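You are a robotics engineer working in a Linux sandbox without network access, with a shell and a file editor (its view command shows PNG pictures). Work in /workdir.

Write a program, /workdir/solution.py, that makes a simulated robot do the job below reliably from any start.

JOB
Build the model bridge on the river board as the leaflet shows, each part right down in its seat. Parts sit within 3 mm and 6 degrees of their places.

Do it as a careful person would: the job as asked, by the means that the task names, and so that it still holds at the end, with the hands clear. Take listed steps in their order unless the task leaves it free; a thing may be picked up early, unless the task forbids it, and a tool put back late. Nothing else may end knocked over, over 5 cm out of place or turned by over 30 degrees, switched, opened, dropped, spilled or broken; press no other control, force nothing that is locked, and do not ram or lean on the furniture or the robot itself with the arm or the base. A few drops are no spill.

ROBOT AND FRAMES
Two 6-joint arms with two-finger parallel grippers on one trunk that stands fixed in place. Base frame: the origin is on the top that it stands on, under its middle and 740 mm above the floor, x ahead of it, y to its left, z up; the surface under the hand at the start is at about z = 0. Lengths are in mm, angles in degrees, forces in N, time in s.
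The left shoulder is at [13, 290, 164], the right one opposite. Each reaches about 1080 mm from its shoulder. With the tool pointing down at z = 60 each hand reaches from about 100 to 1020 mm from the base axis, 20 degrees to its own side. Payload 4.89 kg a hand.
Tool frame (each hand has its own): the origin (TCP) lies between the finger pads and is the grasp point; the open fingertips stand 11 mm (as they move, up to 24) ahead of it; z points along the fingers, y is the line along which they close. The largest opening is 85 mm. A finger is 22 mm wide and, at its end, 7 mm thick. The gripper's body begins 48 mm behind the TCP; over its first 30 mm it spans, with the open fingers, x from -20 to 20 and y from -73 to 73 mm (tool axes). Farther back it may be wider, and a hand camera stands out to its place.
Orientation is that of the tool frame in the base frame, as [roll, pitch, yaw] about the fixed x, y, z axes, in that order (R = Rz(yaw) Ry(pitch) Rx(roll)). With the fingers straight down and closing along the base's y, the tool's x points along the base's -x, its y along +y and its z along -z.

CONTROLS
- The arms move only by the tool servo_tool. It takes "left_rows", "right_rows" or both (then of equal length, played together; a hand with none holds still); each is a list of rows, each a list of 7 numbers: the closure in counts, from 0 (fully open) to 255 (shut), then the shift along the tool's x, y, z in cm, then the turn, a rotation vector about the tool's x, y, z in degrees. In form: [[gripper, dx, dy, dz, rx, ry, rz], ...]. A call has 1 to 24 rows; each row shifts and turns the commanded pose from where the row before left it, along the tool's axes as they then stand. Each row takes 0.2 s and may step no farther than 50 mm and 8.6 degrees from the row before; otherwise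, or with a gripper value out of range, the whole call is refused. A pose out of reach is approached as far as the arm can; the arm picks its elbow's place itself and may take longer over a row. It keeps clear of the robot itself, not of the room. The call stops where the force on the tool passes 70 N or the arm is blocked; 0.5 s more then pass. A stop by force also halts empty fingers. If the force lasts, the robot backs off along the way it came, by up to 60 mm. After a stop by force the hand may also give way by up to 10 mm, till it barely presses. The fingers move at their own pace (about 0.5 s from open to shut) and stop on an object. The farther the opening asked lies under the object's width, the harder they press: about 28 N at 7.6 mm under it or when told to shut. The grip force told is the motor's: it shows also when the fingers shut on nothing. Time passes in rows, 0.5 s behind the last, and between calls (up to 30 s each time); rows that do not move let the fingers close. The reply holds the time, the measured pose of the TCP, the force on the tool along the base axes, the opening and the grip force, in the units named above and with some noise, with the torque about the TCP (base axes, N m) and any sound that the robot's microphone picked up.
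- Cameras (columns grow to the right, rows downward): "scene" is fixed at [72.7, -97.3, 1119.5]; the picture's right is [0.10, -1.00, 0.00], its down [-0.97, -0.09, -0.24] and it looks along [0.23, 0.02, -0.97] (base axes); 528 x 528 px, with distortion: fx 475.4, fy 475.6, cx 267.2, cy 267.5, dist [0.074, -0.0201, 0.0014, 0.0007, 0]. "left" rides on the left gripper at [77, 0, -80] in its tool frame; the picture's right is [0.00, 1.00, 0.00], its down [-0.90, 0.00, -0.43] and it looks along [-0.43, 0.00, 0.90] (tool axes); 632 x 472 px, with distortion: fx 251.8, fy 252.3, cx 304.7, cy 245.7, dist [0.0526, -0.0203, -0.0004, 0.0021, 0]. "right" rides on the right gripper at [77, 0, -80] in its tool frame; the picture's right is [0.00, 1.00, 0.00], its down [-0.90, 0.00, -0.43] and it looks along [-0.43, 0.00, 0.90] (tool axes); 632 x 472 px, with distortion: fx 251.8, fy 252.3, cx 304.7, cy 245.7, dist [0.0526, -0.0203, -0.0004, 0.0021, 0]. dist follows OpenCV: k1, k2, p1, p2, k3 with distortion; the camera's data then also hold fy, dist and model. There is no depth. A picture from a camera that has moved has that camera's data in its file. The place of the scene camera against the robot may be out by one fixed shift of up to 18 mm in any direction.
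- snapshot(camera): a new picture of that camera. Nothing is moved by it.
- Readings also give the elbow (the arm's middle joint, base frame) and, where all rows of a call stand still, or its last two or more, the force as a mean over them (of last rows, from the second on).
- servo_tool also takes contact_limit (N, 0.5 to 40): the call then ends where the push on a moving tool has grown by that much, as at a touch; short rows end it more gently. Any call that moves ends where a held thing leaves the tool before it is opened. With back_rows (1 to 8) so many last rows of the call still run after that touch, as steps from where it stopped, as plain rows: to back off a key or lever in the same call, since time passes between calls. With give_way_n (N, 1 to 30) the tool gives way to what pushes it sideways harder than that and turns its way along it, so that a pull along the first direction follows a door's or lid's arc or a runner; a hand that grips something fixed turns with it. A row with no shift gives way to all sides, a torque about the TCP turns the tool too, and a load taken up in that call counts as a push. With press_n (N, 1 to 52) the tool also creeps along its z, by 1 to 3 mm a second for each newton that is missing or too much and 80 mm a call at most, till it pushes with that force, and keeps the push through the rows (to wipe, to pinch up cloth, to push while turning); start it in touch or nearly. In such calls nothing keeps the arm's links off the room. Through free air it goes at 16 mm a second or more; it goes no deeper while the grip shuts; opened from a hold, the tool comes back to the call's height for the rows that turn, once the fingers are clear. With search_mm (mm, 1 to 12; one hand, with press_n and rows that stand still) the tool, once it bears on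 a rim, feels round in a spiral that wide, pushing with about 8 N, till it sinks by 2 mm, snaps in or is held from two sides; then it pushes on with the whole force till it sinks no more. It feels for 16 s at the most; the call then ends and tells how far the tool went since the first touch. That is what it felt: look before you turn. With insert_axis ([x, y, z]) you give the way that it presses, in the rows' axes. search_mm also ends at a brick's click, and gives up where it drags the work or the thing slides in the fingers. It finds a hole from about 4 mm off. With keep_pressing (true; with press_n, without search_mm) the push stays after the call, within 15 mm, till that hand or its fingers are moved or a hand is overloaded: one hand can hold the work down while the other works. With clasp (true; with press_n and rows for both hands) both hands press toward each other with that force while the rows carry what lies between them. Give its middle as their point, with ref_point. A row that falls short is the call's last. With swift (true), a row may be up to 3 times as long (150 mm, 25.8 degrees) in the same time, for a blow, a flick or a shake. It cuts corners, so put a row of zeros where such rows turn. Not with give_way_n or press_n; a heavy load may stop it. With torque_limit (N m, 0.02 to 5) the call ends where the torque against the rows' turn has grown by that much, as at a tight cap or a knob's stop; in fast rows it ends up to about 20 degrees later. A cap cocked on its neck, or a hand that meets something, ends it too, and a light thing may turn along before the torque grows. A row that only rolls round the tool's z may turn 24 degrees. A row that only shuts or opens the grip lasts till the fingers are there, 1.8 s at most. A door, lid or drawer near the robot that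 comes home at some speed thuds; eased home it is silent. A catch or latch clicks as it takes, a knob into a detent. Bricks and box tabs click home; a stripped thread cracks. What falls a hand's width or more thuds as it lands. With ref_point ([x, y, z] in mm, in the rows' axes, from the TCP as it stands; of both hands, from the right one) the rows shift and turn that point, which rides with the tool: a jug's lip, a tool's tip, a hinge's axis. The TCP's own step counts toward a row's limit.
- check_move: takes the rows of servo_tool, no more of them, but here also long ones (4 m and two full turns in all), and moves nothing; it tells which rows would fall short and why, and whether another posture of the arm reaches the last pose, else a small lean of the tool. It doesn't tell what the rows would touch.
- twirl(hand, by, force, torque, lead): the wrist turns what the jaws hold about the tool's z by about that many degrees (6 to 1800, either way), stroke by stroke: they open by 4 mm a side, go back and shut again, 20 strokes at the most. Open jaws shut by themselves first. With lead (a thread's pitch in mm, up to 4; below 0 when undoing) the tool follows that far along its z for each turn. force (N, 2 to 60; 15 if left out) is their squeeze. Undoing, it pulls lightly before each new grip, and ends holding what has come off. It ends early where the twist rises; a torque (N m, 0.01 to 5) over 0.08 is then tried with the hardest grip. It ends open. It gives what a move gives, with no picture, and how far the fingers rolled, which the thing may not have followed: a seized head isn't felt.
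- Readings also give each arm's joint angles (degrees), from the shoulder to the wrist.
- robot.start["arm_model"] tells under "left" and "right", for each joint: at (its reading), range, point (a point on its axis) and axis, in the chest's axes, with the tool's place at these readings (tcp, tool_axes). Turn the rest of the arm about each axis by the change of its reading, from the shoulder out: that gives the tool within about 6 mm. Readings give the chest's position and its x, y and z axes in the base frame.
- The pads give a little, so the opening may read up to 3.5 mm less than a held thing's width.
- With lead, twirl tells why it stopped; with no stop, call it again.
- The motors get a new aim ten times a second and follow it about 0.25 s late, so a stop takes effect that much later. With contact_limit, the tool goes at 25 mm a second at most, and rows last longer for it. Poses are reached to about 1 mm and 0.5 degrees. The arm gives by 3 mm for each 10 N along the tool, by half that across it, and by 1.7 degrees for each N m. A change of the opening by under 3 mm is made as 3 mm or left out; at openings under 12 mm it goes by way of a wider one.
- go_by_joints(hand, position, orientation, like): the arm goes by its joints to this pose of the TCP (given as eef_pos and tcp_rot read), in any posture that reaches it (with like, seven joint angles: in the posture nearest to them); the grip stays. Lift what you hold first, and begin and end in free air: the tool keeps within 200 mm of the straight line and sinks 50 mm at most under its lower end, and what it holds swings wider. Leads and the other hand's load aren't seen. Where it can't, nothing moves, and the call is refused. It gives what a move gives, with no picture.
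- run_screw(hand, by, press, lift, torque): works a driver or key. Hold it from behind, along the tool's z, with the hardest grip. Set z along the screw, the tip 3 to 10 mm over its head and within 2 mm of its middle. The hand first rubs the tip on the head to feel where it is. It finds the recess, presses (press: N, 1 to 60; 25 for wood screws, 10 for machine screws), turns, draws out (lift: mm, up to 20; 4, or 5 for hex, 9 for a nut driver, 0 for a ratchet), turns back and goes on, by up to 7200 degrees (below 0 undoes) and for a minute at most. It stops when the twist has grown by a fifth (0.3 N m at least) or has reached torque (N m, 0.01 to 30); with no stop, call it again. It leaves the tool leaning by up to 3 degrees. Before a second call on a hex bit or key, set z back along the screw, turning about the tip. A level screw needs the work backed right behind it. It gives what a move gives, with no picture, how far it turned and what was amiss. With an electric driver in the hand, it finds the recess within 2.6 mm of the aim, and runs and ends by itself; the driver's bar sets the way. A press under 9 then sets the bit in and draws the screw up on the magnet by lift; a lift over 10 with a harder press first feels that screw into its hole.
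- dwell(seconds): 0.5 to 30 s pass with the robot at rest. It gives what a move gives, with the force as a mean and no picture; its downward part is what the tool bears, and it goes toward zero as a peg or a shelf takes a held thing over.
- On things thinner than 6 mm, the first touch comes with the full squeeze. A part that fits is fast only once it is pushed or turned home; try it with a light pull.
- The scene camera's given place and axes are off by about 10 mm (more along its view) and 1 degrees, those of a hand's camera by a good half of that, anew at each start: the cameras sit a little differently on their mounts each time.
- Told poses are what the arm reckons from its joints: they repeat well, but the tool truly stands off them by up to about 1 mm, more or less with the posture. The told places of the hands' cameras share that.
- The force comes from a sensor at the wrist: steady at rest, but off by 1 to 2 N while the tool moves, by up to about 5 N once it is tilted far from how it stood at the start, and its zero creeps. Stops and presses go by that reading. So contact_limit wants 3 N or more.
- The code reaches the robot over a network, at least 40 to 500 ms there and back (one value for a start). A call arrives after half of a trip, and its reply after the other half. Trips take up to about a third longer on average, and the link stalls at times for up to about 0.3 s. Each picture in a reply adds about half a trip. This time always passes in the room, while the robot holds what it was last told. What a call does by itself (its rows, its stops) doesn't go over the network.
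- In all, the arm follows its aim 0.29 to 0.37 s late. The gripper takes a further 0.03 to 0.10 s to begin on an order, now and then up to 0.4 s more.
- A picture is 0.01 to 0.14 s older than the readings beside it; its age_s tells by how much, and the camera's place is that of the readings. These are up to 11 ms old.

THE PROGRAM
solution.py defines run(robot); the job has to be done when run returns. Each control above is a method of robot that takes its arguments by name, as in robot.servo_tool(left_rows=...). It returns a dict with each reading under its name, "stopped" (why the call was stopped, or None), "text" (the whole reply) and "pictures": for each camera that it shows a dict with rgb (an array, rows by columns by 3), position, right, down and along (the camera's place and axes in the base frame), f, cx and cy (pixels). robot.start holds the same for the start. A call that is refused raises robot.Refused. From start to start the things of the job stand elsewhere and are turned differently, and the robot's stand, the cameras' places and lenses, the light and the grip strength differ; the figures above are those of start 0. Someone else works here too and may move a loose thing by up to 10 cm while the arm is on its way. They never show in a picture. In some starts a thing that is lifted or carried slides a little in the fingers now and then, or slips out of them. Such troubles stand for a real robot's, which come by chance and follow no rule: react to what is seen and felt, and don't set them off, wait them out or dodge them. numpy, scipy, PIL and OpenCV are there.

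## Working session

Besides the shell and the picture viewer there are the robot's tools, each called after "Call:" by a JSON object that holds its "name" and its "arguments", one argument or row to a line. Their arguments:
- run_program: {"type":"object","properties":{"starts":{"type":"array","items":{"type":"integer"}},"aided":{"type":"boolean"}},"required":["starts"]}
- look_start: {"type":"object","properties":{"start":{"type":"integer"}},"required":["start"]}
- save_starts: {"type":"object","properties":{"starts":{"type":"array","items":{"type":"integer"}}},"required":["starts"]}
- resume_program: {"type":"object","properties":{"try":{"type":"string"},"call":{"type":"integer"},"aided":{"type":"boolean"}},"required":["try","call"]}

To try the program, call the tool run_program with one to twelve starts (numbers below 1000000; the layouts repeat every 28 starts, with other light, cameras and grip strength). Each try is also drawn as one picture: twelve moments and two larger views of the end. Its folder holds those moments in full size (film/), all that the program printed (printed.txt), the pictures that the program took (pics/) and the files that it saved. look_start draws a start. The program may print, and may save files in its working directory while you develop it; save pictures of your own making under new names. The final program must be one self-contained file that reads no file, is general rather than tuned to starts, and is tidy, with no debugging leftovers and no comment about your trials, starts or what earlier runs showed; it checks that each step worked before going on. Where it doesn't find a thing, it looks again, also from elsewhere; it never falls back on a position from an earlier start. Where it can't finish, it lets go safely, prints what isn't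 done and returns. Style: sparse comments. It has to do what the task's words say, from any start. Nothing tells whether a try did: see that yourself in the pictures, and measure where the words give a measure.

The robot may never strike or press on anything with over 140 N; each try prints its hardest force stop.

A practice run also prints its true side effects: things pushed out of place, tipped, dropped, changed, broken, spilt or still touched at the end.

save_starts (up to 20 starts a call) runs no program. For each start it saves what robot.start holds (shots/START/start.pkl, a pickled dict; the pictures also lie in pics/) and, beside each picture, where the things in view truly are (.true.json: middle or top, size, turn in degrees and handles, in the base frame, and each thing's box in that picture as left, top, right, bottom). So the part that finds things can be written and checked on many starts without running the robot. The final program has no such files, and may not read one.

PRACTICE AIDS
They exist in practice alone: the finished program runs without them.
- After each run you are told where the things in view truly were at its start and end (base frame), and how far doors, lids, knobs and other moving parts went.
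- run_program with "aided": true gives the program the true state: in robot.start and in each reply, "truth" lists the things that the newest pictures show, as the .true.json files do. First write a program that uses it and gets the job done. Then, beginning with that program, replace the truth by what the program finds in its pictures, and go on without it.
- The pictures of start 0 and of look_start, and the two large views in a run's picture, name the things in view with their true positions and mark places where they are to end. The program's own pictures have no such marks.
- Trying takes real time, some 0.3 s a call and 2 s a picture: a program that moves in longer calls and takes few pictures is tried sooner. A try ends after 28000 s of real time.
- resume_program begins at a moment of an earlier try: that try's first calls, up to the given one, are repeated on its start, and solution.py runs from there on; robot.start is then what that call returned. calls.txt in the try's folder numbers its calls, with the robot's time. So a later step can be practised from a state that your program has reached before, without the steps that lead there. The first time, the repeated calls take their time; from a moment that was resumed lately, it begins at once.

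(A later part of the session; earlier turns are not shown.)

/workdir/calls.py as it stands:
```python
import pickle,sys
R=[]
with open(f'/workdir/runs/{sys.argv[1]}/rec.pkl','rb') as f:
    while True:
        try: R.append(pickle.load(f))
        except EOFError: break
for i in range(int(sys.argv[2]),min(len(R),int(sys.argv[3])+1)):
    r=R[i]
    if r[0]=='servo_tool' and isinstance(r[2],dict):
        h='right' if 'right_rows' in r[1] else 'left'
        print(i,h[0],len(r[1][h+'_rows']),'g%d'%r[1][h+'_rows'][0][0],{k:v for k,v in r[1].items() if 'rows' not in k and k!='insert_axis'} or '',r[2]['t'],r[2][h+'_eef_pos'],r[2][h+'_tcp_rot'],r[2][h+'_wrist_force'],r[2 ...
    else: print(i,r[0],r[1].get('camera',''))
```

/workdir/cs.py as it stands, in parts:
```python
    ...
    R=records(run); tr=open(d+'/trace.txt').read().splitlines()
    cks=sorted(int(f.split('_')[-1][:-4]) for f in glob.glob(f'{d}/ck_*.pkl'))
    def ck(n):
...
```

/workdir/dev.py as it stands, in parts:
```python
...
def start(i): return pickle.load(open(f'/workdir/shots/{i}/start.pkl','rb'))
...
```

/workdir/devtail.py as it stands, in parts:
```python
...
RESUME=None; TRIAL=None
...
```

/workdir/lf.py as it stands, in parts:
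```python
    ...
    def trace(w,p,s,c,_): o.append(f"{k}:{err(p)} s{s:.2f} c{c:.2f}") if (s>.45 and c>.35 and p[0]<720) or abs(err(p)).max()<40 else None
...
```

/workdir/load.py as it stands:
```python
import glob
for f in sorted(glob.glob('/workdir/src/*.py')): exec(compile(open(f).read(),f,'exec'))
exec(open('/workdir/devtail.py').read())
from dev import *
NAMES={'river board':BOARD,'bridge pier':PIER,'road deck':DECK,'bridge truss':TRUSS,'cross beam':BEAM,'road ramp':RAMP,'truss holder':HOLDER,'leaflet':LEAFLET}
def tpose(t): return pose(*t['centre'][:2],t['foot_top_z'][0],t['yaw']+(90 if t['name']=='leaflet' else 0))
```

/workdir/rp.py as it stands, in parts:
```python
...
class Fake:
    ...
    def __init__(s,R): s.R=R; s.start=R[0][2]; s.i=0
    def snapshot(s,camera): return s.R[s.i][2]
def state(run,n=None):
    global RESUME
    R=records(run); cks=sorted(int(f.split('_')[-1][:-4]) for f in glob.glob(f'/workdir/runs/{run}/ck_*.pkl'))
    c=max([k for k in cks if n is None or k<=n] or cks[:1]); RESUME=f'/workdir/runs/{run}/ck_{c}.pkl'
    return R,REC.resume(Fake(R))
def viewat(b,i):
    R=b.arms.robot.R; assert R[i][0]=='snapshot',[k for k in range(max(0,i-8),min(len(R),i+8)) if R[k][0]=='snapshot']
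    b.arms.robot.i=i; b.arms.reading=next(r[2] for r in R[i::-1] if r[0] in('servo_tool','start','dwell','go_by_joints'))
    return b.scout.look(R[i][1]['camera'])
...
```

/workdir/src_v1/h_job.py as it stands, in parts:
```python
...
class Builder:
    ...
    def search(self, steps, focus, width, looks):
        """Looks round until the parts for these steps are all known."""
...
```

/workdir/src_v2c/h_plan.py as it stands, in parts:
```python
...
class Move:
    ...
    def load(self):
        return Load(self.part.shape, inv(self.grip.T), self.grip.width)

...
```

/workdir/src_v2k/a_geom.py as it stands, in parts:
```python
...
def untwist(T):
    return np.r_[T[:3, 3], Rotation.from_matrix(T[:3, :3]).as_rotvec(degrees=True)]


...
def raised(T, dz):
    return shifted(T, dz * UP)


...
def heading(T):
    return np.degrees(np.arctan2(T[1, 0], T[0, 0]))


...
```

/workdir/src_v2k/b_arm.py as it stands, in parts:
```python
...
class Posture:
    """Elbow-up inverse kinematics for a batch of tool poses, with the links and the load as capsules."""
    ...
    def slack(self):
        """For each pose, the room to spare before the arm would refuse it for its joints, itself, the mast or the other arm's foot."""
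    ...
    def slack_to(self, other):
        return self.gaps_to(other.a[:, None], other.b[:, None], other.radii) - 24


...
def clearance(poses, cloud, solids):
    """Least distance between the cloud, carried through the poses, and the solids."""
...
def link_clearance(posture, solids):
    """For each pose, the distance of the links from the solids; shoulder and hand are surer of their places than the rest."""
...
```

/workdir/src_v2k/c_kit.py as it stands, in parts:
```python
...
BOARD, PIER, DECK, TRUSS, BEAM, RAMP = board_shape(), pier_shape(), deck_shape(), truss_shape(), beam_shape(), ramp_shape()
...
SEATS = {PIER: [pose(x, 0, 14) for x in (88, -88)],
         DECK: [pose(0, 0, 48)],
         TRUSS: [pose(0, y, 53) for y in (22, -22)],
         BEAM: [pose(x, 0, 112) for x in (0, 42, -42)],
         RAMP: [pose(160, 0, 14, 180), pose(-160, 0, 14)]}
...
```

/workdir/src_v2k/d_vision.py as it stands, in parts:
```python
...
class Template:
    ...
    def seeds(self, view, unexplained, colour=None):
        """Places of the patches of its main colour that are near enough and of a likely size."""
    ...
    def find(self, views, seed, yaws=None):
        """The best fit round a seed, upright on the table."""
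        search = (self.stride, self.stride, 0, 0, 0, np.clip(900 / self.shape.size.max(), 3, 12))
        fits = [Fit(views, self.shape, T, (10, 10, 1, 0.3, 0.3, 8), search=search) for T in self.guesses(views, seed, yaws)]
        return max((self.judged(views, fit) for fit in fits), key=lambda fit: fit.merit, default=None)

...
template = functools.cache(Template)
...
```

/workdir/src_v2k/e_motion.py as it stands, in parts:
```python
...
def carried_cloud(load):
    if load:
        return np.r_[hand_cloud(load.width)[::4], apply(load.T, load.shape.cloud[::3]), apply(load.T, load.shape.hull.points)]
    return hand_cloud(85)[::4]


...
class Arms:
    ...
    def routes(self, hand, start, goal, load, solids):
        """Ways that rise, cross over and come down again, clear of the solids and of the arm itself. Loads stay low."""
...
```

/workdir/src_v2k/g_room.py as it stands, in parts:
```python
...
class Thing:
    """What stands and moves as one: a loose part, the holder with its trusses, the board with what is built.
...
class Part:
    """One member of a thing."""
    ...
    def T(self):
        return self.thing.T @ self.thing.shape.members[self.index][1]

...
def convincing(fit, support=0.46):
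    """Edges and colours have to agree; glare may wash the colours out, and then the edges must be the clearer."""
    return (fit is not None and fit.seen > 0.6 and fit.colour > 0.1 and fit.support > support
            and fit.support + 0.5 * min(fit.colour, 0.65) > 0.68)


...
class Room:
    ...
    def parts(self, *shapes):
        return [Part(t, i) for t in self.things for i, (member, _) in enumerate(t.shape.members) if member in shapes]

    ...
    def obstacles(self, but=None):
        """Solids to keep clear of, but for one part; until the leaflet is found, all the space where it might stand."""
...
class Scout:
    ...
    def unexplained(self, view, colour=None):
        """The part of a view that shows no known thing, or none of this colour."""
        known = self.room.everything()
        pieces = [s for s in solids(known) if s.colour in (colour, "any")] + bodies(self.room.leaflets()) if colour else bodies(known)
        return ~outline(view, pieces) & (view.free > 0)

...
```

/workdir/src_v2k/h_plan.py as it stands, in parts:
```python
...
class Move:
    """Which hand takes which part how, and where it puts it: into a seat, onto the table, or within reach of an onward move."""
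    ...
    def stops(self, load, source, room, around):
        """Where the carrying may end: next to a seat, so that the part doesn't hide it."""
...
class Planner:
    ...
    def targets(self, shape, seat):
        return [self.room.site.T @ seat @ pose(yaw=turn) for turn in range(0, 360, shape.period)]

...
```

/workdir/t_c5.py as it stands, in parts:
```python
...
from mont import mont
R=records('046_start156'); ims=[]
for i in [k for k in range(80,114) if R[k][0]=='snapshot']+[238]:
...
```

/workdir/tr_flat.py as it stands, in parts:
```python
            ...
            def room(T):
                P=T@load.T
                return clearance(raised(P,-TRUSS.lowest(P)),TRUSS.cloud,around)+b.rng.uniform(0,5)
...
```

View /workdir/t.png

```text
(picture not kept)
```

```bash
cd /workdir && sed -n 252,432p src/d_vision.py
```

```text
class Template:
    """A shape as spots of colour within a ring that is free of its main colour, from any side."""

    def __init__(self, shape):
        self.shape, self.known = shape, np.zeros(18 * 16, bool)
        self.points, self.colours = np.zeros((18 * 16, 120, 3), np.float32), np.zeros((18 * 16, 120), int)
        self.stride = float(np.clip(shape.size[:2].min() / 4, 4, 20))
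        spots, colours, area = self.spots(UP)
        shares = np.bincount(colours, minlength=len(COLOURS)) / len(colours)
        self.main = int(np.argmax(shares * np.where(np.array(COLOURS) == "wood", 0.1, 1)))
        self.level, self.area = spots[colours == self.main, 2].mean(), area * shares[self.main]
        self.painted = np.vstack([s.points for s in shape.solids if s.colour == COLOURS[self.main]])

    def spots(self, toward):
        across = np.linalg.svd(toward[None])[2][1:]
        flat = self.shape.hull.points @ across.T
        lattice = np.arange(300)[:, None] * [0.7549, 0.5698] % 1
        eye = 1e5 * toward
        rays = ((flat.min(0) + lattice * np.ptp(flat, axis=0)) @ across - eye) / 1e5
        depth, colour, _, index = cast(eye, rays, self.shape.solids)
        shown = (index >= 0) & np.isin(colour, [COLOURS.index(c) for c in WINDOWS])
        return eye + rays[shown] * depth[shown, None], colour[shown], shown.mean() * np.ptp(flat, axis=0).prod()

    def aspects(self, towards):
        """Spots and their colours as seen from each of these directions."""
        x, y, z = unit(towards).T
        keys = (np.round(np.degrees(np.arctan2(y, x)) / 20) % 18 * 16 + np.round(np.degrees(np.arccos(z)) / 12)).astype(int)
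        for key in np.unique(keys[~self.known[keys]]):
            toward = pose(yaw=20 * (key // 16), pitch=12 * (key % 16))[:3, 2]
            spots, colours, _ = self.spots(toward)
            ways = disc(1, 0, 24)[:, :2] @ np.linalg.svd(toward[None])[2][1:]
            corners = (self.painted[(ways @ self.painted.T).argmax(1)] + self.stride * ways)[np.r_[:24, 0]]
            run = np.r_[0, np.linalg.norm(np.diff(corners, axis=0), axis=1).cumsum()]
            ring = np.column_stack([np.interp(np.linspace(0, run[-1], 40, endpoint=False), run, c) for c in corners.T])
            self.points[key], self.known[key] = np.r_[np.resize(spots, (80, 3)), ring], True
            self.colours[key] = np.r_[np.resize(colours, 80), np.full(40, self.main)]
        return self.points[keys], self.colours[keys]

    def scores(self, views, poses):
        """For each pose: how well the colours agree, and what share of the spots is in sight."""
        turns, places, agreement, seen = poses[:, :3, :3], poses[:, :3, 3], 0, 0
        for view in views:
            points, colours = self.aspects(np.einsum("nji,nj->ni", turns, view.T[:3, 3] - places) - self.shape.middle)
            uv = view.project(points @ turns.transpose(0, 2, 1) + places[:, None])[0]
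            u, v = (np.clip(uv[..., i] + 0.5, 0, view.size[i] - 1).astype(int) for i in (0, 1))
            free = view.free[v, u]
            alike = view.likeness[colours, v, u] * free / 250
            agreement += alike[:, :80].mean(1) - alike[:, 80:].mean(1)
            seen += free[:, :80].mean(1)
        return agreement / np.maximum(seen, 0.6), seen

    def agreement(self, views, T):
        return [float(v[0]) for v in self.scores(views, T[None])]

    def judged(self, views, fit):
        fit.colour, fit.seen = self.agreement(views, fit.T)
        fit.merit = fit.support + 0.5 * fit.colour
        return fit

    def seeds(self, view, unexplained, colour=None):
        """Places of the patches of its main colour that are near enough and of a likely size."""
        mask = ((view.likeness[COLOURS.index(colour) if colour else self.main] > 125) & unexplained).astype(np.uint8)
        mask = cv2.morphologyEx(mask, cv2.MORPH_OPEN, np.ones((3, 3)))
        labels = cv2.connectedComponents(cv2.dilate(mask, np.ones((5, 5))))[1]
        found = []
        for i, box in enumerate(ndimage.find_objects(labels), 1):
            v, u = np.nonzero((labels[box] == i) & (mask[box] > 0))
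            points = view.on_level(np.c_[u + box[1].start, v + box[0].start], self.level)
            area = (view.project(points)[1] ** 3).sum() / view.focal.prod() / max(view.T[2, 3] - self.level, 30)
            middle = np.median(points, 0)
            near = np.linalg.norm(middle - view.T[:3, 3]) < 500 + self.shape.size.max()
            if area > 0.15 * self.area and len(u) > 25 and near:
                found.append((abs(np.log(area / self.area)), middle))
        return [middle for _, middle in sorted(found, key=lambda f: f[0])[:6]]

    def guesses(self, views, seed, yaws=None):
        """The few likeliest poses round a seed, upright on the table."""
        turn = float(np.clip(1200 / self.shape.size[:2].max(), 5, 15))
        yaws = np.arange(0, self.shape.period, turn) if yaws is None else yaws

        def scan(middle, reach, stride, yaws):
            steps = stride * np.arange(-int(reach / stride), int(reach / stride) + 1)
            grid = box_points(middle[0] + steps, middle[1] + steps, yaws)
            return grid, self.scores(views, twists(grid * [1, 1, 0], grid * UP))[0]

        grid, score = scan(seed, 0.45 * self.shape.size.max(), 1.5 * self.stride, yaws)
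        found, least = [], max(0.3, 0.75 * score.max())
        while len(found) < 3 and score.max() > least:
            best = grid[score.argmax()]
            alike = np.abs(wrap(grid[:, 2] - best[2], self.shape.period)) < 25
            score[alike & (np.linalg.norm((grid - best)[:, :2], axis=1) < 2.4 * self.stride)] = 0
            near, fine = scan(best, 1.5 * self.stride, self.stride / 2, best[2] + np.arange(-3, 4) * turn / 2)
            x, y, yaw = near[fine.argmax()]
            found.append(pose(x, y, 0, yaw))
        return found

    def find(self, views, seed, yaws=None):
        """The best fit round a seed, upright on the table."""
        search = (self.stride, self.stride, 0, 0, 0, np.clip(900 / self.shape.size.max(), 3, 12))
        fits = [Fit(views, self.shape, T, (10, 10, 1, 0.3, 0.3, 8), search=search) for T in self.guesses(views, seed, yaws)]
        return max((self.judged(views, fit) for fit in fits), key=lambda fit: fit.merit, default=None)

    def tumbled_guesses(self, views, eye, seed):
        """The few likeliest poses of any kind on the line from the eye through a seed, by random search."""
        rng, n, size, centring = np.random.default_rng(0), 4000, self.shape.size.max(), pose(*-self.shape.middle)

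        def rate(poses):
            lowest = (poses[:, 2, :3] @ (self.shape.hull.points - self.shape.middle).T).min(1) + poses[:, 2, 3]
            return self.scores(views, poses @ centring)[0] + np.minimum(lowest + 3, 0) / 60

        spins = Rotation.random(n, rng).as_rotvec(degrees=True)
        spins[::2] = np.array([[0, 0, 0], [90, 0, 0], [-90, 0, 0], [0, 90, 0], [0, -90, 0], [180, 0, 0]])[rng.integers(6, size=n // 2)]
        places = seed + (eye - seed) / (eye - seed)[2] * (2 + rng.exponential(35, (n, 1)) - seed[2])
        poses = twists(places + rng.normal(0, 0.08 * size, (n, 3)) * [1, 1, 0], UP * rng.uniform(0, 360, (n, 1))) @ twists(0 * spins, spins)
        poses = poses[np.argsort(-rate(poses))[:48]]
        for step in (1, 1, 0.7, 0.7, 0.5, 0.5, 0.3, 0.3):
            changes = step * rng.normal(0, [0.06 * size] * 3 + [12] * 3, (40, 6)) * (rng.random((40, 6)) < 0.5)
            changes[0] = 0
            variants = poses[:, None] @ twists(changes[:, :3], changes[:, 3:])
            scores = rate(variants.reshape(-1, 4, 4)).reshape(len(poses), -1)
            poses = variants[np.arange(len(poses)), scores.argmax(1)]
        found, scores = [], scores.max(1)
        for i in np.argsort(-scores):
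            if scores[i] > max(0.3, 0.7 * scores.max()) and all(self.shape.apart(poses[i] @ centring, T) > 0.12 * size for T in found):
                found.append(poses[i] @ centring)
        return found[:5]

    def refit(self, views, T, others, level=None):
        """A fit in all six ways, or with the shape lying square on a level."""
        if level is None:
            turn = np.clip(700 / self.shape.size[[[1, 2], [0, 2], [0, 1]]].max(1), 4, 12)
            for search in ((4, 4, 4, 0, 0, 0), (0, 0, 0, *turn), (2, 2, 2, 0, 0, 0)):
                fit = Fit(views, self.shape, T, (5, 5, 5, 8, 8, 8), others, search)
                T = fit.T
        else:
            up, turn = T[2, :3], min(5, 500 / self.shape.size.max())
            fit = Fit(views, self.shape, self.shape.laid(T, level), by_axis(up, 0.7, 5, 4, 0.25), others, by_axis(up, 0, 4, turn, 0))
        fit.level = level
        return self.judged(views, fit)

    def find_tumbled(self, views, guesses, others):
        """The best fit of any kind; colours tell little of which way up a part lies, so the best are flipped and slid as well."""
        shape = self.shape

        def flips(T):
            return [T] + [turned(T, 180 * axis, apply(T, shape.middle)) for axis in T[:3, :3].T[:1 + 2 * (shape.period == 360)]]

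        def worth(fit):
            return fit.merit * max(fit.evidence, 0) ** 0.5 * (1 if fit.level is None else 1.15)

        fits = sorted((self.refit(views, T, others) for T in guesses), key=lambda fit: -fit.merit)[:2]
        for flipped in [T for fit in fits for T in flips(fit.T)]:
            slid = strongest(Fit(views, shape, T, (5, 5, 5, 8, 8, 8), others, (5, 5, 5, 0, 0, 0)) for T in shape.slides(flipped))
            fits.append(self.refit(views, slid.T, others))
        fits += [self.refit(views, fit.T, others, level) for fit in fits for level in (0.0, BOARD.size[2])
                 if shape.apart(fit.T, shape.laid(fit.T, level)) < 9]
        return max((fit for fit in fits if shape.lowest(fit.T) > -4 and clearance(fit.T, shape.cloud, others) > -8), key=worth, default=None)


template = functools.cache(Template)


def calibrate(sightings, board):
    """The mounts of the cameras and the place of the board that best explain its fits in views from many sides."""
    cameras = sorted({sighting[0] for sighting in sightings})
    terms = []
    for camera, told, seen, covariance in sightings:
        lever = inv(seen)
        sway = np.column_stack([untwist(lever @ twist(v) @ inv(lever)) for v in np.diag([0.35] * 3 + [0.04] * 3)])
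        spread = covariance + sway @ sway.T
        terms.append((6 * cameras.index(camera) + 3, told, seen, np.linalg.inv(np.linalg.cholesky(spread))))

    def errors(x):
        place = board @ pose(x[0], x[1], 0, x[2])
        misses = [w @ untwist(inv(told @ twist(x[i:i + 6]) @ seen) @ place) for i, told, seen, w in terms]
        return np.concatenate(misses + [(x[3:].reshape(-1, 6) / [5, 5, 5, 0.6, 0.6, 0.6]).ravel()])

    x = least_squares(errors, np.zeros(3 + 6 * len(cameras)), loss="soft_l1", f_scale=2.0).x
    return {c: twist(x[3 + 6 * i:9 + 6 * i]) for i, c in enumerate(cameras)}, board @ pose(x[0], x[1], 0, x[2])
```

```bash
cd /workdir && export OMP_NUM_THREADS=1 OPENBLAS_NUM_THREADS=1 && python calls.py 046_start159 86 130 | cut -c1-200; cat > t_c6.py <<'E'
exec(open('rp.py').read())
import sys
R,b=state('046_start156',91); v=viewat(b,91)
def both(b,v,tag):
    for seed in template(RAMP).seeds(v,b.scout.unexplained(v)):
        f=template(RAMP).find([v],seed)
        if convincing(f):
            d=template(DECK).find([v],seed)
            print(tag,seed[:2].round(),f'ramp {f.support:.2f} {f.colour:.2f} {f.evidence:.0f}', d and f'deck {d.support:.2f} {d.colour:.2f} {d.evidence:.0f} seen {d.seen:.2f}',flush=True)
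for i in (91,94,97,100,103,106,112): both(b,viewat(b,i),f'deck-view {i}')
for d in sorted(glob.glob('runs/046_*'))[:8]:
    run=d[5:]; cks=sorted(int(f.split('_')[-1][:-4]) for f in glob.glob(f'{d}/ck_*.pkl'))
    R,b=state(run,cks[1]); deck=b.room.parts(DECK); dk=deck[0].T[:2,3] if deck else None
    b.room.things=[t for t in b.room.things if t.shape not in (DECK,RAMP)]
    print(run,'deck at',dk)
    for i in [i for i in range(cks[1]+1) if R[i][0]=='snapshot'][::2]: both(b,viewat(b,i),f'   {i}')
E
timeout 500 python t_c6.py
```

```text
86 snapshot right
87 r 2 g21  138.4 [259.5, -32.4, 107.1] [-180.0, 0.4, -6.7] [0.1, 0.4, -0.4] 78.0  
88 check_move 
89 r 18 g21  143.1 [224.3, 446.5, 81.5] [180.0, 0.3, -1.9] [-0.1, 0.6, 0.5] 78.0  
90 snapshot right
91 r 1 g21  144.7 [224.9, 448.9, 73.7] [-179.9, 0.0, -1.9] [0.0, 0.7, 0.5] 78.0  
92 r 11 g21 {'contact_limit': 8} 148.0 [224.7, 448.8, 21.3] [-179.8, -0.1, -1.9] [0.0, 0.2, 0.5] 78.0  
93 r 2 g69  149.4 [224.6, 448.9, 21.3] [-179.8, -0.1, -1.9] [0.2, 0.5, 0.7] 62.0  
94 r 2 g90  150.8 [224.6, 448.8, 21.4] [-179.9, -0.1, -1.9] [0.3, 0.8, 0.3] 58.0  
95 r 2 g255  152.3 [224.6, 448.8, 21.4] [-179.9, -0.1, -1.9] [0.1, 0.2, 0.9] 58.0  
96 r 12 g255  155.5 [276.8, 449.1, 47.3] [-179.9, -0.1, -1.9] [-0.1, 1.1, -1.2] 58.0  
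97 r 4 g255  178.9 [276.9, 449.4, 87.3] [-179.9, -0.1, -1.9] [0.1, 1.0, -1.0] 58.0  
98 r 24 g255 {'contact_limit': 3.5} 200.3 [276.9, 449.4, 21.4] [-179.9, -0.1, -1.9] [-0.2, 0.5, 0.8] 58.0 stopped in row 24 (r 
99 r 4 g255 {'press_n': 2} 201.9 [277.0, 449.4, 21.4] [-179.9, -0.2, -1.9] [0.1, -0.3, 1.8] 58.0  
100 r 4 g255 {'press_n': 2} 203.5 [276.9, 449.3, 21.4] [-179.9, -0.2, -1.9] [-0.3, -0.2, 0.2] 58.0  
101 r 4 g255 {'press_n': 2} 205.2 [277.1, 449.3, 21.4] [-179.9, -0.2, -1.9] [0.3, 0.9, -0.6] 58.0  
102 r 4 g255 {'press_n': 2} 206.8 [277.1, 449.3, 21.4] [-179.9, -0.2, -1.9] [-0.2, 0.7, 0.6] 58.0  
103 r 2 g45  208.2 [277.1, 449.2, 20.3] [-179.9, -0.2, -1.9] [0.2, 0.6, 0.6] 70.4  
104 r 6 g45  210.3 [277.4, 449.4, 80.8] [-179.9, -0.2, -1.9] [-0.1, 0.7, -0.1] 70.4  
105 check_move 
106 r 24 g45  216.1 [431.6, -372.4, 350.6] [180.0, -0.1, -166.6] [-0.4, 0.6, 0.3] 70.4  
107 r 5 g45  218.0 [453.7, -488.6, 382.3] [-179.9, -0.3, 169.9] [0.0, 1.0, -0.2] 70.4  
108 check_move 
109 l 10 g159  221.1 [278.8, 35.7, 239.7] [-179.9, -0.1, 119.5] [-0.1, -0.4, 0.7] 32.0  
110 snapshot left
111 check_move 
112 l 11 g159  224.7 [288.5, 57.4, 240.1] [-179.7, -0.1, -170.4] [-0.1, -0.7, 0.2] 32.0  
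113 snapshot left
114 l 2 g21  227.5 [288.5, 57.4, 240.1] [-179.7, -0.1, -170.5] [-0.1, -0.5, 0.9] 78.0  
115 check_move 
116 l 24 g21  233.4 [278.6, 449.3, 108.7] [180.0, 10.1, -2.0] [-0.6, 0.0, 0.9] 78.0  
117 l 3 g21  234.9 [278.7, 449.4, 83.6] [180.0, 10.0, -2.0] [-0.6, -0.2, 0.5] 78.0  
118 snapshot left
119 l 1 g21  236.5 [278.0, 448.6, 76.5] [180.0, 10.0, -2.0] [-0.1, 0.0, 0.8] 78.0  
120 l 11 g21 {'contact_limit': 8} 239.8 [278.2, 449.2, 24.4] [180.0, 10.0, -2.0] [-0.4, -0.6, 0.9] 78.0  
121 l 2 g69  241.2 [278.2, 449.2, 24.4] [180.0, 10.0, -2.0] [-0.4, -0.4, 0.7] 62.0  
122 l 2 g90  242.7 [278.2, 449.2, 24.4] [180.0, 10.0, -2.0] [-0.6, -0.4, 0.8] 58.0  
123 l 2 g255  244.1 [278.2, 449.2, 24.5] [180.0, 9.9, -1.9] [-1.4, -0.5, 2.2] 58.0  
124 l 3 g255  245.6 [278.3, 449.2, 48.1] [180.0, 9.9, -2.0] [-0.8, 0.0, -0.8] 58.0  
125 check_move 
126 l 24 g255  251.5 [321.7, 250.5, 143.5] [180.0, 10.3, -150.9] [0.1, -0.2, -1.4] 58.0  
127 l 20 g255  255.3 [218.8, 67.3, 143.5] [179.8, 9.9, 87.6] [-0.6, 0.4, 0.3] 0.0 stopped in row 16 (l 
128 l 2 g69  256.9 [218.8, 67.5, 143.5] [179.9, 10.0, 87.6] [-0.7, 0.7, 0.0] 62.4  
129 check_move 
130 l 7 g69  259.3 [277.3, 36.1, 239.9] [-180.0, 0.0, 119.5] [-0.9, 0.0, -0.1] 62.4  
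deck-view 91 [297. 465.] ramp 0.54 0.55 31 deck 0.74 0.67 92 seen 1.00
deck-view 94 [345. 466.] ramp 0.52 0.60 26 deck 0.82 0.73 80 seen 0.74
046_start148 deck at [372.61 358.69]
   5 [ 197. -281.] ramp 0.71 0.85 63 deck 0.09 0.40 -46 seen 1.00
   5 [ 356. -241.] ramp 0.55 0.68 25 deck 0.11 0.40 -39 seen 1.00
   11 [ 364. -233.] ramp 0.66 0.77 29 deck 0.15 0.45 -13 seen 0.56
   31 [ 359. -238.] ramp 0.67 0.70 34 deck 0.11 0.33 -22 seen 0.86
   37 [ 355. -238.] ramp 0.66 0.67 49 deck 0.16 0.27 -30 seen 1.00
   37 [ 198. -281.] ramp 0.61 0.79 50 deck 0.07 0.10 -34 seen 0.64
046_start149 deck at [322.91 456.97]
   5 [116.  37.] ramp 0.73 0.83 59 deck 0.16 0.44 -23 seen 0.71
   11 [119.  48.] ramp 0.66 0.84 55 deck 0.07 0.46 -29 seen 0.62
   17 [120.  55.] ramp 0.60 0.88 31 deck 0.12 0.40 -10 seen 0.31
   25 [118.  38.] ramp 0.74 0.85 63 deck 0.11 0.48 -37 seen 0.86
046_start150 deck at [333.66 343.54]
   3 [ 333. -206.] ramp 0.64 0.81 47 deck 0.13 0.38 -27 seen 0.86
   3 [ 351. -432.] ramp 0.58 0.79 29 deck 0.19 0.38 -11 seen 0.51
   29 [ 334. -206.] ramp 0.60 0.81 25 deck 0.07 0.30 -31 seen 0.73
046_start151 deck at [273.08 364.21]
   4 [ 181. -315.] ramp 0.65 0.79 45 deck 0.26 0.49 -7 seen 0.80
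   4 [252. 352.] ramp 0.52 0.37 32 deck 0.69 0.67 80 seen 1.00
   10 [ 191. -312.] ramp 0.64 0.83 31 deck 0.14 0.59 -16 seen 0.56
   36 [ 183. -312.] ramp 0.64 0.79 52 deck 0.16 0.49 -24 seen 0.74
   36 [ 282. -454.] ramp 0.71 0.69 39 deck 0.11 0.33 -35 seen 1.00
046_start152 deck at [402.57 355.04]
   5 [  97. -200.] ramp 0.57 0.84 34 deck 0.15 0.55 -15 seen 0.51
   5 [ 412. -185.] ramp 0.65 0.79 52 deck 0.16 0.32 -17 seen 0.70
   31 [ 410. -185.] ramp 0.67 0.91 52 deck 0.12 0.38 -29 seen 0.77
046_start153 deck at [237.56  47.07]
   13 [ 458. -801.] ramp 0.58 0.83 29 deck 0.08 0.41 -15 seen 0.49
   27 [ 457. -801.] ramp 0.57 0.87 29 deck 0.14 0.37 -9 seen 0.36
046_start154 deck at [448.44 340.99]
   4 [417. 337.] ramp 0.63 0.47 25 deck 0.45 0.50 20 seen 0.80
   4 [ 200. -371.] ramp 0.56 0.86 28 deck 0.18 0.32 -7 seen 0.30
046_start155 deck at [331.37 415.63]
   4 [ 214. -307.] ramp 0.65 0.86 57 deck 0.14 0.57 -22 seen 0.61
   4 [ 341. -423.] ramp 0.76 0.88 37 deck 0.11 0.40 -16 seen 0.44
   10 [ 219. -309.] ramp 0.66 0.83 30 deck 0.12 0.53 -21 seen 0.70
```

```bash
cd /workdir && export OMP_NUM_THREADS=1 OPENBLAS_NUM_THREADS=1 && cat > t_c7.py <<'E'
exec(open('rp.py').read())
R,b=state('046_start159',96); print(RESUME)
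a=b.arms; h='right'; load=a.load[h]; print(untwist(a.aim[h]).round(), untwist(a.aim['left']).round())
part=Part(Thing(DECK,a.aim[h]@load.T))
for tg in b.planner.targets(DECK,SEATS[DECK][0]):
    m=Move(0,h,part,load.grip,tg,SEATS[DECK][0])
    print('target',heading(tg))
    for stop in m.stops(load,a.aim[h],b.room,b.room.obstacles()):
        rs=list(itertools.islice(a.routes(h,a.aim[h],stop,load,b.room.obstacles()),4))
        print(' stop',stop[:3,3].round(),len(rs),[round(Posture(h,p,load).slack_to(Posture('left',a.aim['left'])).min()) for p in rs])
print(Posture(h,[raised(a.aim[h],z) for z in range(0,200,20)],load).slack().round())
print(Posture(h,[raised(a.aim[h],z) for z in range(0,200,20)],load).reserve.round())
print([round(clearance(raised(a.aim[h],z),carried_cloud(load),[b.room.clutter])) for z in range(0,200,20)])
print([round(link_clearance(Posture(h,raised(a.aim[h],z)),[b.room.clutter])[0]) for z in range(0,200,20)])
print([round(link_clearance(Posture(h,raised(a.aim[h],z)),b.room.obstacles())[0]) for z in range(0,200,20)])
E
timeout 500 python t_c7.py; sed -n 1,117p src/b_arm.py
```

```text
/workdir/runs/046_start159/ck_96.pkl
[276. 449.  47. 180.  -3.   0.] [ 113.  124.  500. -116. -138.    0.]
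target 83.41769010571275
 stop [214.  61. 116.] 0 []
 stop [323.  48. 116.] 0 []
 stop [214.  61. 116.] 0 []
 stop [323.  48. 116.] 0 []
 stop [214.  61. 146.] 0 []
 stop [323.  48. 146.] 0 []
 stop [214.  61. 146.] 0 []
 stop [323.  48. 146.] 0 []
 stop [214.  61. 176.] 0 []
 stop [323.  48. 176.] 0 []
 stop [214.  61. 176.] 0 []
 stop [323.  48. 176.] 0 []
 stop [268.  54. 116.] 0 []
 stop [268.  54. 116.] 0 []
target -96.58230989428726
 stop [214.  61. 116.] 0 []
 stop [323.  49. 116.] 0 []
 stop [214.  61. 116.] 0 []
 stop [323.  49. 116.] 0 []
 stop [214.  61. 146.] 0 []
 stop [323.  49. 146.] 0 []
 stop [214.  61. 146.] 0 []
 stop [323.  49. 146.] 0 []
 stop [214.  61. 176.] 0 []
 stop [323.  49. 176.] 0 []
 stop [214.  61. 176.] 0 []
 stop [323.  49. 176.] 0 []
 stop [269.  55. 116.] 0 []
 stop [269.  55. 116.] 0 []
[  1.   1.   1.   1.   1.  -2.  -4.  -8. -11. -14.]
[ 19.  15.  11.   7.   2.  -3.  -9. -15. -22. -29.]
[-8, -7, 0, -3, 9, 23, 40, 40, 40, 40]
[14, 29, 40, 40, 40, 40, 40, 40, 40, 40]
[40, 40, 40, 40, 40, 40, 40, 40, 40, 40]
# ---------------------------------------------------------------- the robot's own shape

SHOULDER = {"left": np.array([60.0, 420.0, 164.0]), "right": np.array([60.0, -420.0, 164.0])}
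SIDE = {"left": -1.0, "right": 1.0}
UPPER, FOREARM, WRIST_OFFSET, WRIST_LINK, TOOL_LENGTH = 425.0, 392.0, 134.0, 100.0, 242.0
LINK_RADII = np.array([64, 60, 50, 55, 38, 40, 40, 40, 40, 24, 20], float)
LINK_PAIRS = [(i, j) for i in (0, 1, 2) for j in range(5, 13)] + [(4, j) for j in range(7, 13)]
# The gaps that are kept between one link and another; the last two links stand for the load.
MARGINS = np.array([[38] * 6 + [30] * 3 + [22, 22, 48, 48]] + [[38] * 10 + [22] * 3] * 4)
MAST = (np.array([[0, 0, 0], [-105, 0, 110], [-5, 0, 110]], float),
        np.array([[0, 0, 20], [55, 0, 110], [-190, 0, 950]], float), np.array([52.0, 27.0, 22.0]))


def segment_gap(a0, a1, b0, b1):
    u, v, w = a1 - a0, b1 - b0, a0 - b0
    a, b, c, d, e = dot(u, u) + 1e-9, dot(u, v), dot(v, v) + 1e-9, dot(u, w), dot(v, w)
    s = np.clip((b * e - c * d) / np.maximum(a * c - b * b, 1e-9), 0, 1)
    t = np.clip((b * s + e) / c, 0, 1)
    s = np.clip((b * t - d) / a, 0, 1)
    return np.linalg.norm(w + s[..., None] * u - t[..., None] * v, axis=-1)


class Posture:
    """Elbow-up inverse kinematics for a batch of tool poses, with the links and the load as capsules."""

    def __init__(self, hand, poses, load=None):
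        T = np.asarray(poses).reshape(-1, 4, 4)
        base, side = SHOULDER[hand], SIDE[hand]
        tx, ty, tz, tcp = (T[:, :3, i] for i in range(4))
        wrist = tcp - TOOL_LENGTH * tz
        d = wrist - base
        span = np.hypot(d[:, 0], d[:, 1])
        pan = np.arctan2(d[:, 1], d[:, 0]) - side * np.arcsin(np.clip(WRIST_OFFSET / span, 0, 1))
        out = np.c_[np.cos(pan), np.sin(pan), 0 * pan]
        left = np.cross(UP, out)
        aside = side * left
        link = unit(np.cross(tz, left))
        knuckle = wrist - WRIST_LINK * link - WRIST_OFFSET * aside
        r, h = dot(knuckle - base, out), knuckle[:, 2] - base[2]
        bend = np.arccos(np.clip((r * r + h * h - UPPER ** 2 - FOREARM ** 2) / (2 * UPPER * FOREARM), -1, 1))
        lift = np.arctan2(r, h) - np.arctan2(FOREARM * np.sin(bend), UPPER + FOREARM * np.cos(bend))
        upper = np.sin(lift)[:, None] * out + np.cos(lift)[:, None] * UP
        elbow = base + UPPER * upper
        self.pan, self.lift, self.bend = np.degrees([pan, lift, bend])
        self.roll = np.degrees(np.arctan2(dot(np.cross(link, tx), tz), -dot(link, tx)))
        self.reserve = UPPER + FOREARM - 3 - np.hypot(r, h)
        self.within = ((span > WRIST_OFFSET + 25) & (np.abs(self.pan) < 165) & (self.lift > -90) & (self.lift < 108)
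                       & (self.bend < 162) & (np.abs(self.roll) < 171))
        ends = [(base * [1, 1, 0] + 0 * d, base + 20 * UP + 0 * d),
                (base + 38 * aside, base + 158 * aside),
                (base + 138 * aside, base + 138 * aside + 400 * upper),
                (elbow + 27 * aside, elbow + 147 * aside),
                (elbow + 7 * aside, knuckle + 7 * aside),
                (knuckle - 13 * aside, knuckle + 127 * aside),
                (wrist - 110 * link, wrist + 10 * link),
                (wrist - 20 * tz, wrist + 60 * tz),
                (wrist + 60 * tz, tcp - 85 * tz),
                (tcp - 35 * tz - 48 * ty, tcp - 35 * tz + 48 * ty),
                (tcp - 100 * tz + 40 * tx, tcp - 92 * tz + 82 * tx)]
        self.hand, self.radii = hand, LINK_RADII
        if load:
            order, half = np.argsort(load.shape.size), np.diag(load.shape.size - load.shape.size.min()) / 2
            for side in (half[order[1]], -half[order[1]]):
                ends.append([tcp + T[:, :3, :3] @ apply(load.T, load.shape.middle + side + s * half[order[2]]) for s in (1, -1)])
            self.radii = np.r_[LINK_RADII, [load.shape.size.min() / 2] * 2]
        self.a, self.b = (np.stack(e, 1) for e in zip(*ends))

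    def gaps_to(self, a, b, radii):
        gaps = segment_gap(self.a[:, :, None], self.b[:, :, None], a, b) - self.radii[:, None] - radii
        return gaps.min((1, 2))

    def slack(self):
        """For each pose, the room to spare before the arm would refuse it for its joints, itself, the mast or the other arm's foot."""
        i, j = np.array([pair for pair in LINK_PAIRS if pair[1] < len(self.radii)]).T
        own = segment_gap(self.a[:, i], self.b[:, i], self.a[:, j], self.b[:, j]) - self.radii[i] - self.radii[j]
        foot = SHOULDER[OTHER[self.hand]]
        across = segment_gap(self.a, self.b, foot * [1, 1, 0], foot + 20 * UP) - self.radii - LINK_RADII[0]
        gaps = np.c_[own - MARGINS[i, j], across - MARGINS[0, :len(self.radii)], self.gaps_to(*MAST) - 16, self.reserve / 2]
        return np.where(self.within, gaps.min(1), -99.0)

    def slack_to(self, other):
        return self.gaps_to(other.a[:, None], other.b[:, None], other.radii) - 24


def fingertip(gap):
    return float(np.interp(gap, [0, 18, 32, 45, 65, 85], [24.1, 24.2, 23.4, 21.8, 17.4, 10.9]))


def gripper_pieces(gap):
    """Corner points of the two fingers, their linkages and the palm, in the tool frame."""
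    tip, half, pieces = fingertip(gap), gap / 2, []
    for s in (1, -1):
        pieces.append(np.r_[box_points((-11, 11), (s * half, s * (half + 7)), (tip, tip - 38)),
                            box_points((-8, 8), (s * (half + 13),), (tip - 20, tip - 38))])
        pieces.append(np.r_[box_points((-13.5, 13.5), (s * (half + 1), s * (half + 19)), (tip - 38, tip - 50)),
                            box_points((-13.5, 13.5), (s * (0.6 * half + 47),), (0.6 * tip - 55, 0.6 * tip - 72)),
                            box_points((-19.5, 19.5), (s * half, s * (half + 14)), (tip - 50,)),
                            box_points((-19.5, 19.5), (s * 6, s * 30), (-75, -82))])
    pieces.append(np.r_[box_points((-20, 20), (-36, 36), (-62, -140)), box_points((-37, 37), (-18, 18), (-64, -140))])
    return pieces


def surface_points(corners, step):
    points = []
    for a, b, c in corners[ConvexHull(corners).simplices]:
        n = int(max(np.linalg.norm(b - a), np.linalg.norm(c - a), np.linalg.norm(c - b)) / step * 1.5) + 1
        points += [a + (b - a) * i / n + (c - a) * j / n for i in range(n + 1) for j in range(n + 1 - i)]
    points = np.array(points)
    return np.r_[corners, points[np.unique(np.round(points / step), axis=0, return_index=True)[1]]]


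@functools.cache
def hand_cloud(gap):
    pieces = gripper_pieces(gap) + [box_points((58, 98), (-24, 24), (-70, -112)), box_points((30, 70), (-12, 12), (-92, -125))]
    return np.vstack([surface_points(p, 4.0 if i in (0, 2) else 8.0) for i, p in enumerate(pieces)])
```

```bash
cd /workdir && grep -h "found\|gone\|doubt" runs/040_start102/trace.txt | cut -c1-120; python - <<'E'
import glob,re,numpy as np
far=[]
for f in sorted(glob.glob('/workdir/runs/0[2-4]*/trace.txt')):
    bd=None
    for l in open(f):
        w=l.replace('[',' ').replace(']',' ').split()
        if len(w)>6 and w[1]=='board': bd=np.array(w[5:7],float)
        if bd is not None and len(w)>6 and w[1]=='found':
            p=np.array(w[3:5],float); d=np.linalg.norm(p-bd)
            if d>490: far.append((round(d),f.split('/')[-2],w[2],w[3:5],w[6:8]))
for x in sorted(far)[::-1][:40]: print(x)
E
python - <<'E'
import glob,json,numpy as np
best={}
for f in glob.glob('/workdir/shots/*/pics/*scene*.true.json'):
    j=json.load(open(f)); items=j if isinstance(j,list) else j.get('things') or list(j.values())[0]
    b=[t for t in items if t['name']=='river board']
    if not b: continue
    for t in items:
        if t['name'] in('bridge pier','road deck','cross beam','road ramp'): best[t['name']]=max(best.get(t['name'],0),round(np.linalg.norm(np.subtract(t['centre'],b[0]['centre'])[:2])))
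print(best)
E
```

```text
#30 found rack [438.5 0.8] 87.71 0.55 0.81 1.00
#30 found deck [268.4 352.1] -0.64 0.77 0.72 1.00
#30 found ramp [137.5 44.7] -79.18 0.82 0.64 1.00
#30 found ramp [139.9 -170.8] 79.21 0.80 0.85 1.00
#30 found beam [225.8 -307.1] 13.09 0.93 0.94 1.00
#30 found beam [448.4 176.3] 23.72 0.77 0.95 0.95
#30 found beam [403.4 -257.7] 163.11 0.77 0.93 1.00
#30 found pier [445.9 349.5] 132.81 0.69 0.93 1.00
#30 found ramp [298.0 587.1] -88.33 0.50 0.67 0.62
#33 found pier [401.0 485.1] -2.58 0.65 0.86 1.00
#245 doubt ramp 0.09 0.03 1.00 210
(554, '042_start112', 'ramp', ['365.4', '-448.2'], ['0.61', '0.75'])
(554, '040_start102', 'ramp', ['298.0', '587.1'], ['0.50', '0.67'])
(553, '045_start140', 'ramp', ['363.9', '-447.8'], ['0.61', '0.78'])
(553, '035_start56', 'ramp', ['364.6', '-447.4'], ['0.61', '0.75'])
(553, '034_start56', 'ramp', ['364.3', '-447.5'], ['0.68', '0.74'])
(553, '029_start56', 'ramp', ['364.6', '-447.3'], ['0.68', '0.57'])
(553, '020_start28', 'ramp', ['364.9', '-447.6'], ['0.64', '0.77'])
(552, '033_start56', 'ramp', ['364.7', '-447.0'], ['0.62', '0.54'])
(529, '040_start105', 'ramp', ['534.4', '-354.5'], ['0.77', '0.94'])
(522, '045_start140', 'beam', ['448.8', '-378.2'], ['0.74', '0.90'])
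(522, '042_start112', 'beam', ['449.1', '-378.3'], ['0.72', '0.93'])
(522, '035_start56', 'beam', ['448.6', '-378.1'], ['0.72', '0.92'])
(522, '033_start56', 'beam', ['448.4', '-377.8'], ['0.74', '0.91'])
(522, '029_start56', 'beam', ['448.8', '-377.4'], ['0.75', '0.94'])
(522, '020_start28', 'beam', ['448.6', '-377.8'], ['0.72', '0.95'])
(521, '034_start56', 'beam', ['448.4', '-377.6'], ['0.76', '0.93'])
(519, '037_start21', 'beam', ['443.7', '-423.3'], ['0.83', '0.90'])
(517, '043_start133', 'beam', ['442.3', '-422.0'], ['0.80', '0.96'])
(517, '040_start105', 'beam', ['442.6', '-421.7'], ['0.81', '0.90'])
(517, '032_start77', 'beam', ['443.1', '-420.3'], ['0.81', '0.91'])
(504, '040_start111', 'ramp', ['338.6', '-470.5'], ['0.68', '0.80'])
(504, '034_start83', 'ramp', ['337.9', '-471.0'], ['0.67', '0.72'])
(501, '031_start55', 'ramp', ['337.1', '-468.1'], ['0.70', '0.84'])
(501, '025_start55', 'ramp', ['337.8', '-468.2'], ['0.70', '0.83'])
(501, '024_start55', 'ramp', ['337.2', '-468.1'], ['0.70', '0.83'])
{'bridge pier': 465, 'road ramp': 554, 'road deck': 483, 'cross beam': 523}
```

```bash
cd /workdir && python - <<'E'
import glob,re,numpy as np,collections
F=collections.defaultdict(list)
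for f in sorted(glob.glob('/workdir/runs/0[2-4]*/trace.txt')):
    run=f.split('/')[-2]; L=int(re.search(r'start(\d+)',run).group(1))%28; ck=0; rows=[]
    t=open(f).read()
    if 'board left' not in t and 'board right' not in t: continue
    for l in t.splitlines():
        w=l.replace('[',' ').replace(']',' ').split()
        if len(w)>1 and w[1]=='move': break
        if len(w)>6 and w[1]=='found': F[L].append((run,w[2],np.array(w[3:5],float),*map(float,w[6:9])))
true=[];odd=[]
for L,v in F.items():
    for a in v:
        ok=any(b[0]!=a[0] and b[1]==a[1] and np.linalg.norm(a[2]-b[2])<20 for b in v)
        (true if ok else odd).append(a)
print(len(true),'true'); 
for a in odd: print(a[0],a[1],a[2],a[3:])
s=np.array([a[3:] for a in true])
for k in (0,.2,.3,.4): print(k,((s[:,0]<0.46+k*(1-s[:,2]))).sum())
print((s[:,2]<0.7).sum(),(s[:,2]<0.8).sum())
E
```

```text
1069 true
040_start102 ramp [298.  587.1] (0.5, 0.67, 0.62)
045_start136 deck [182.6 399.9] (0.5, 0.6, 0.73)
0 0
0.2 4
0.3 5
0.4 13
33 89
```

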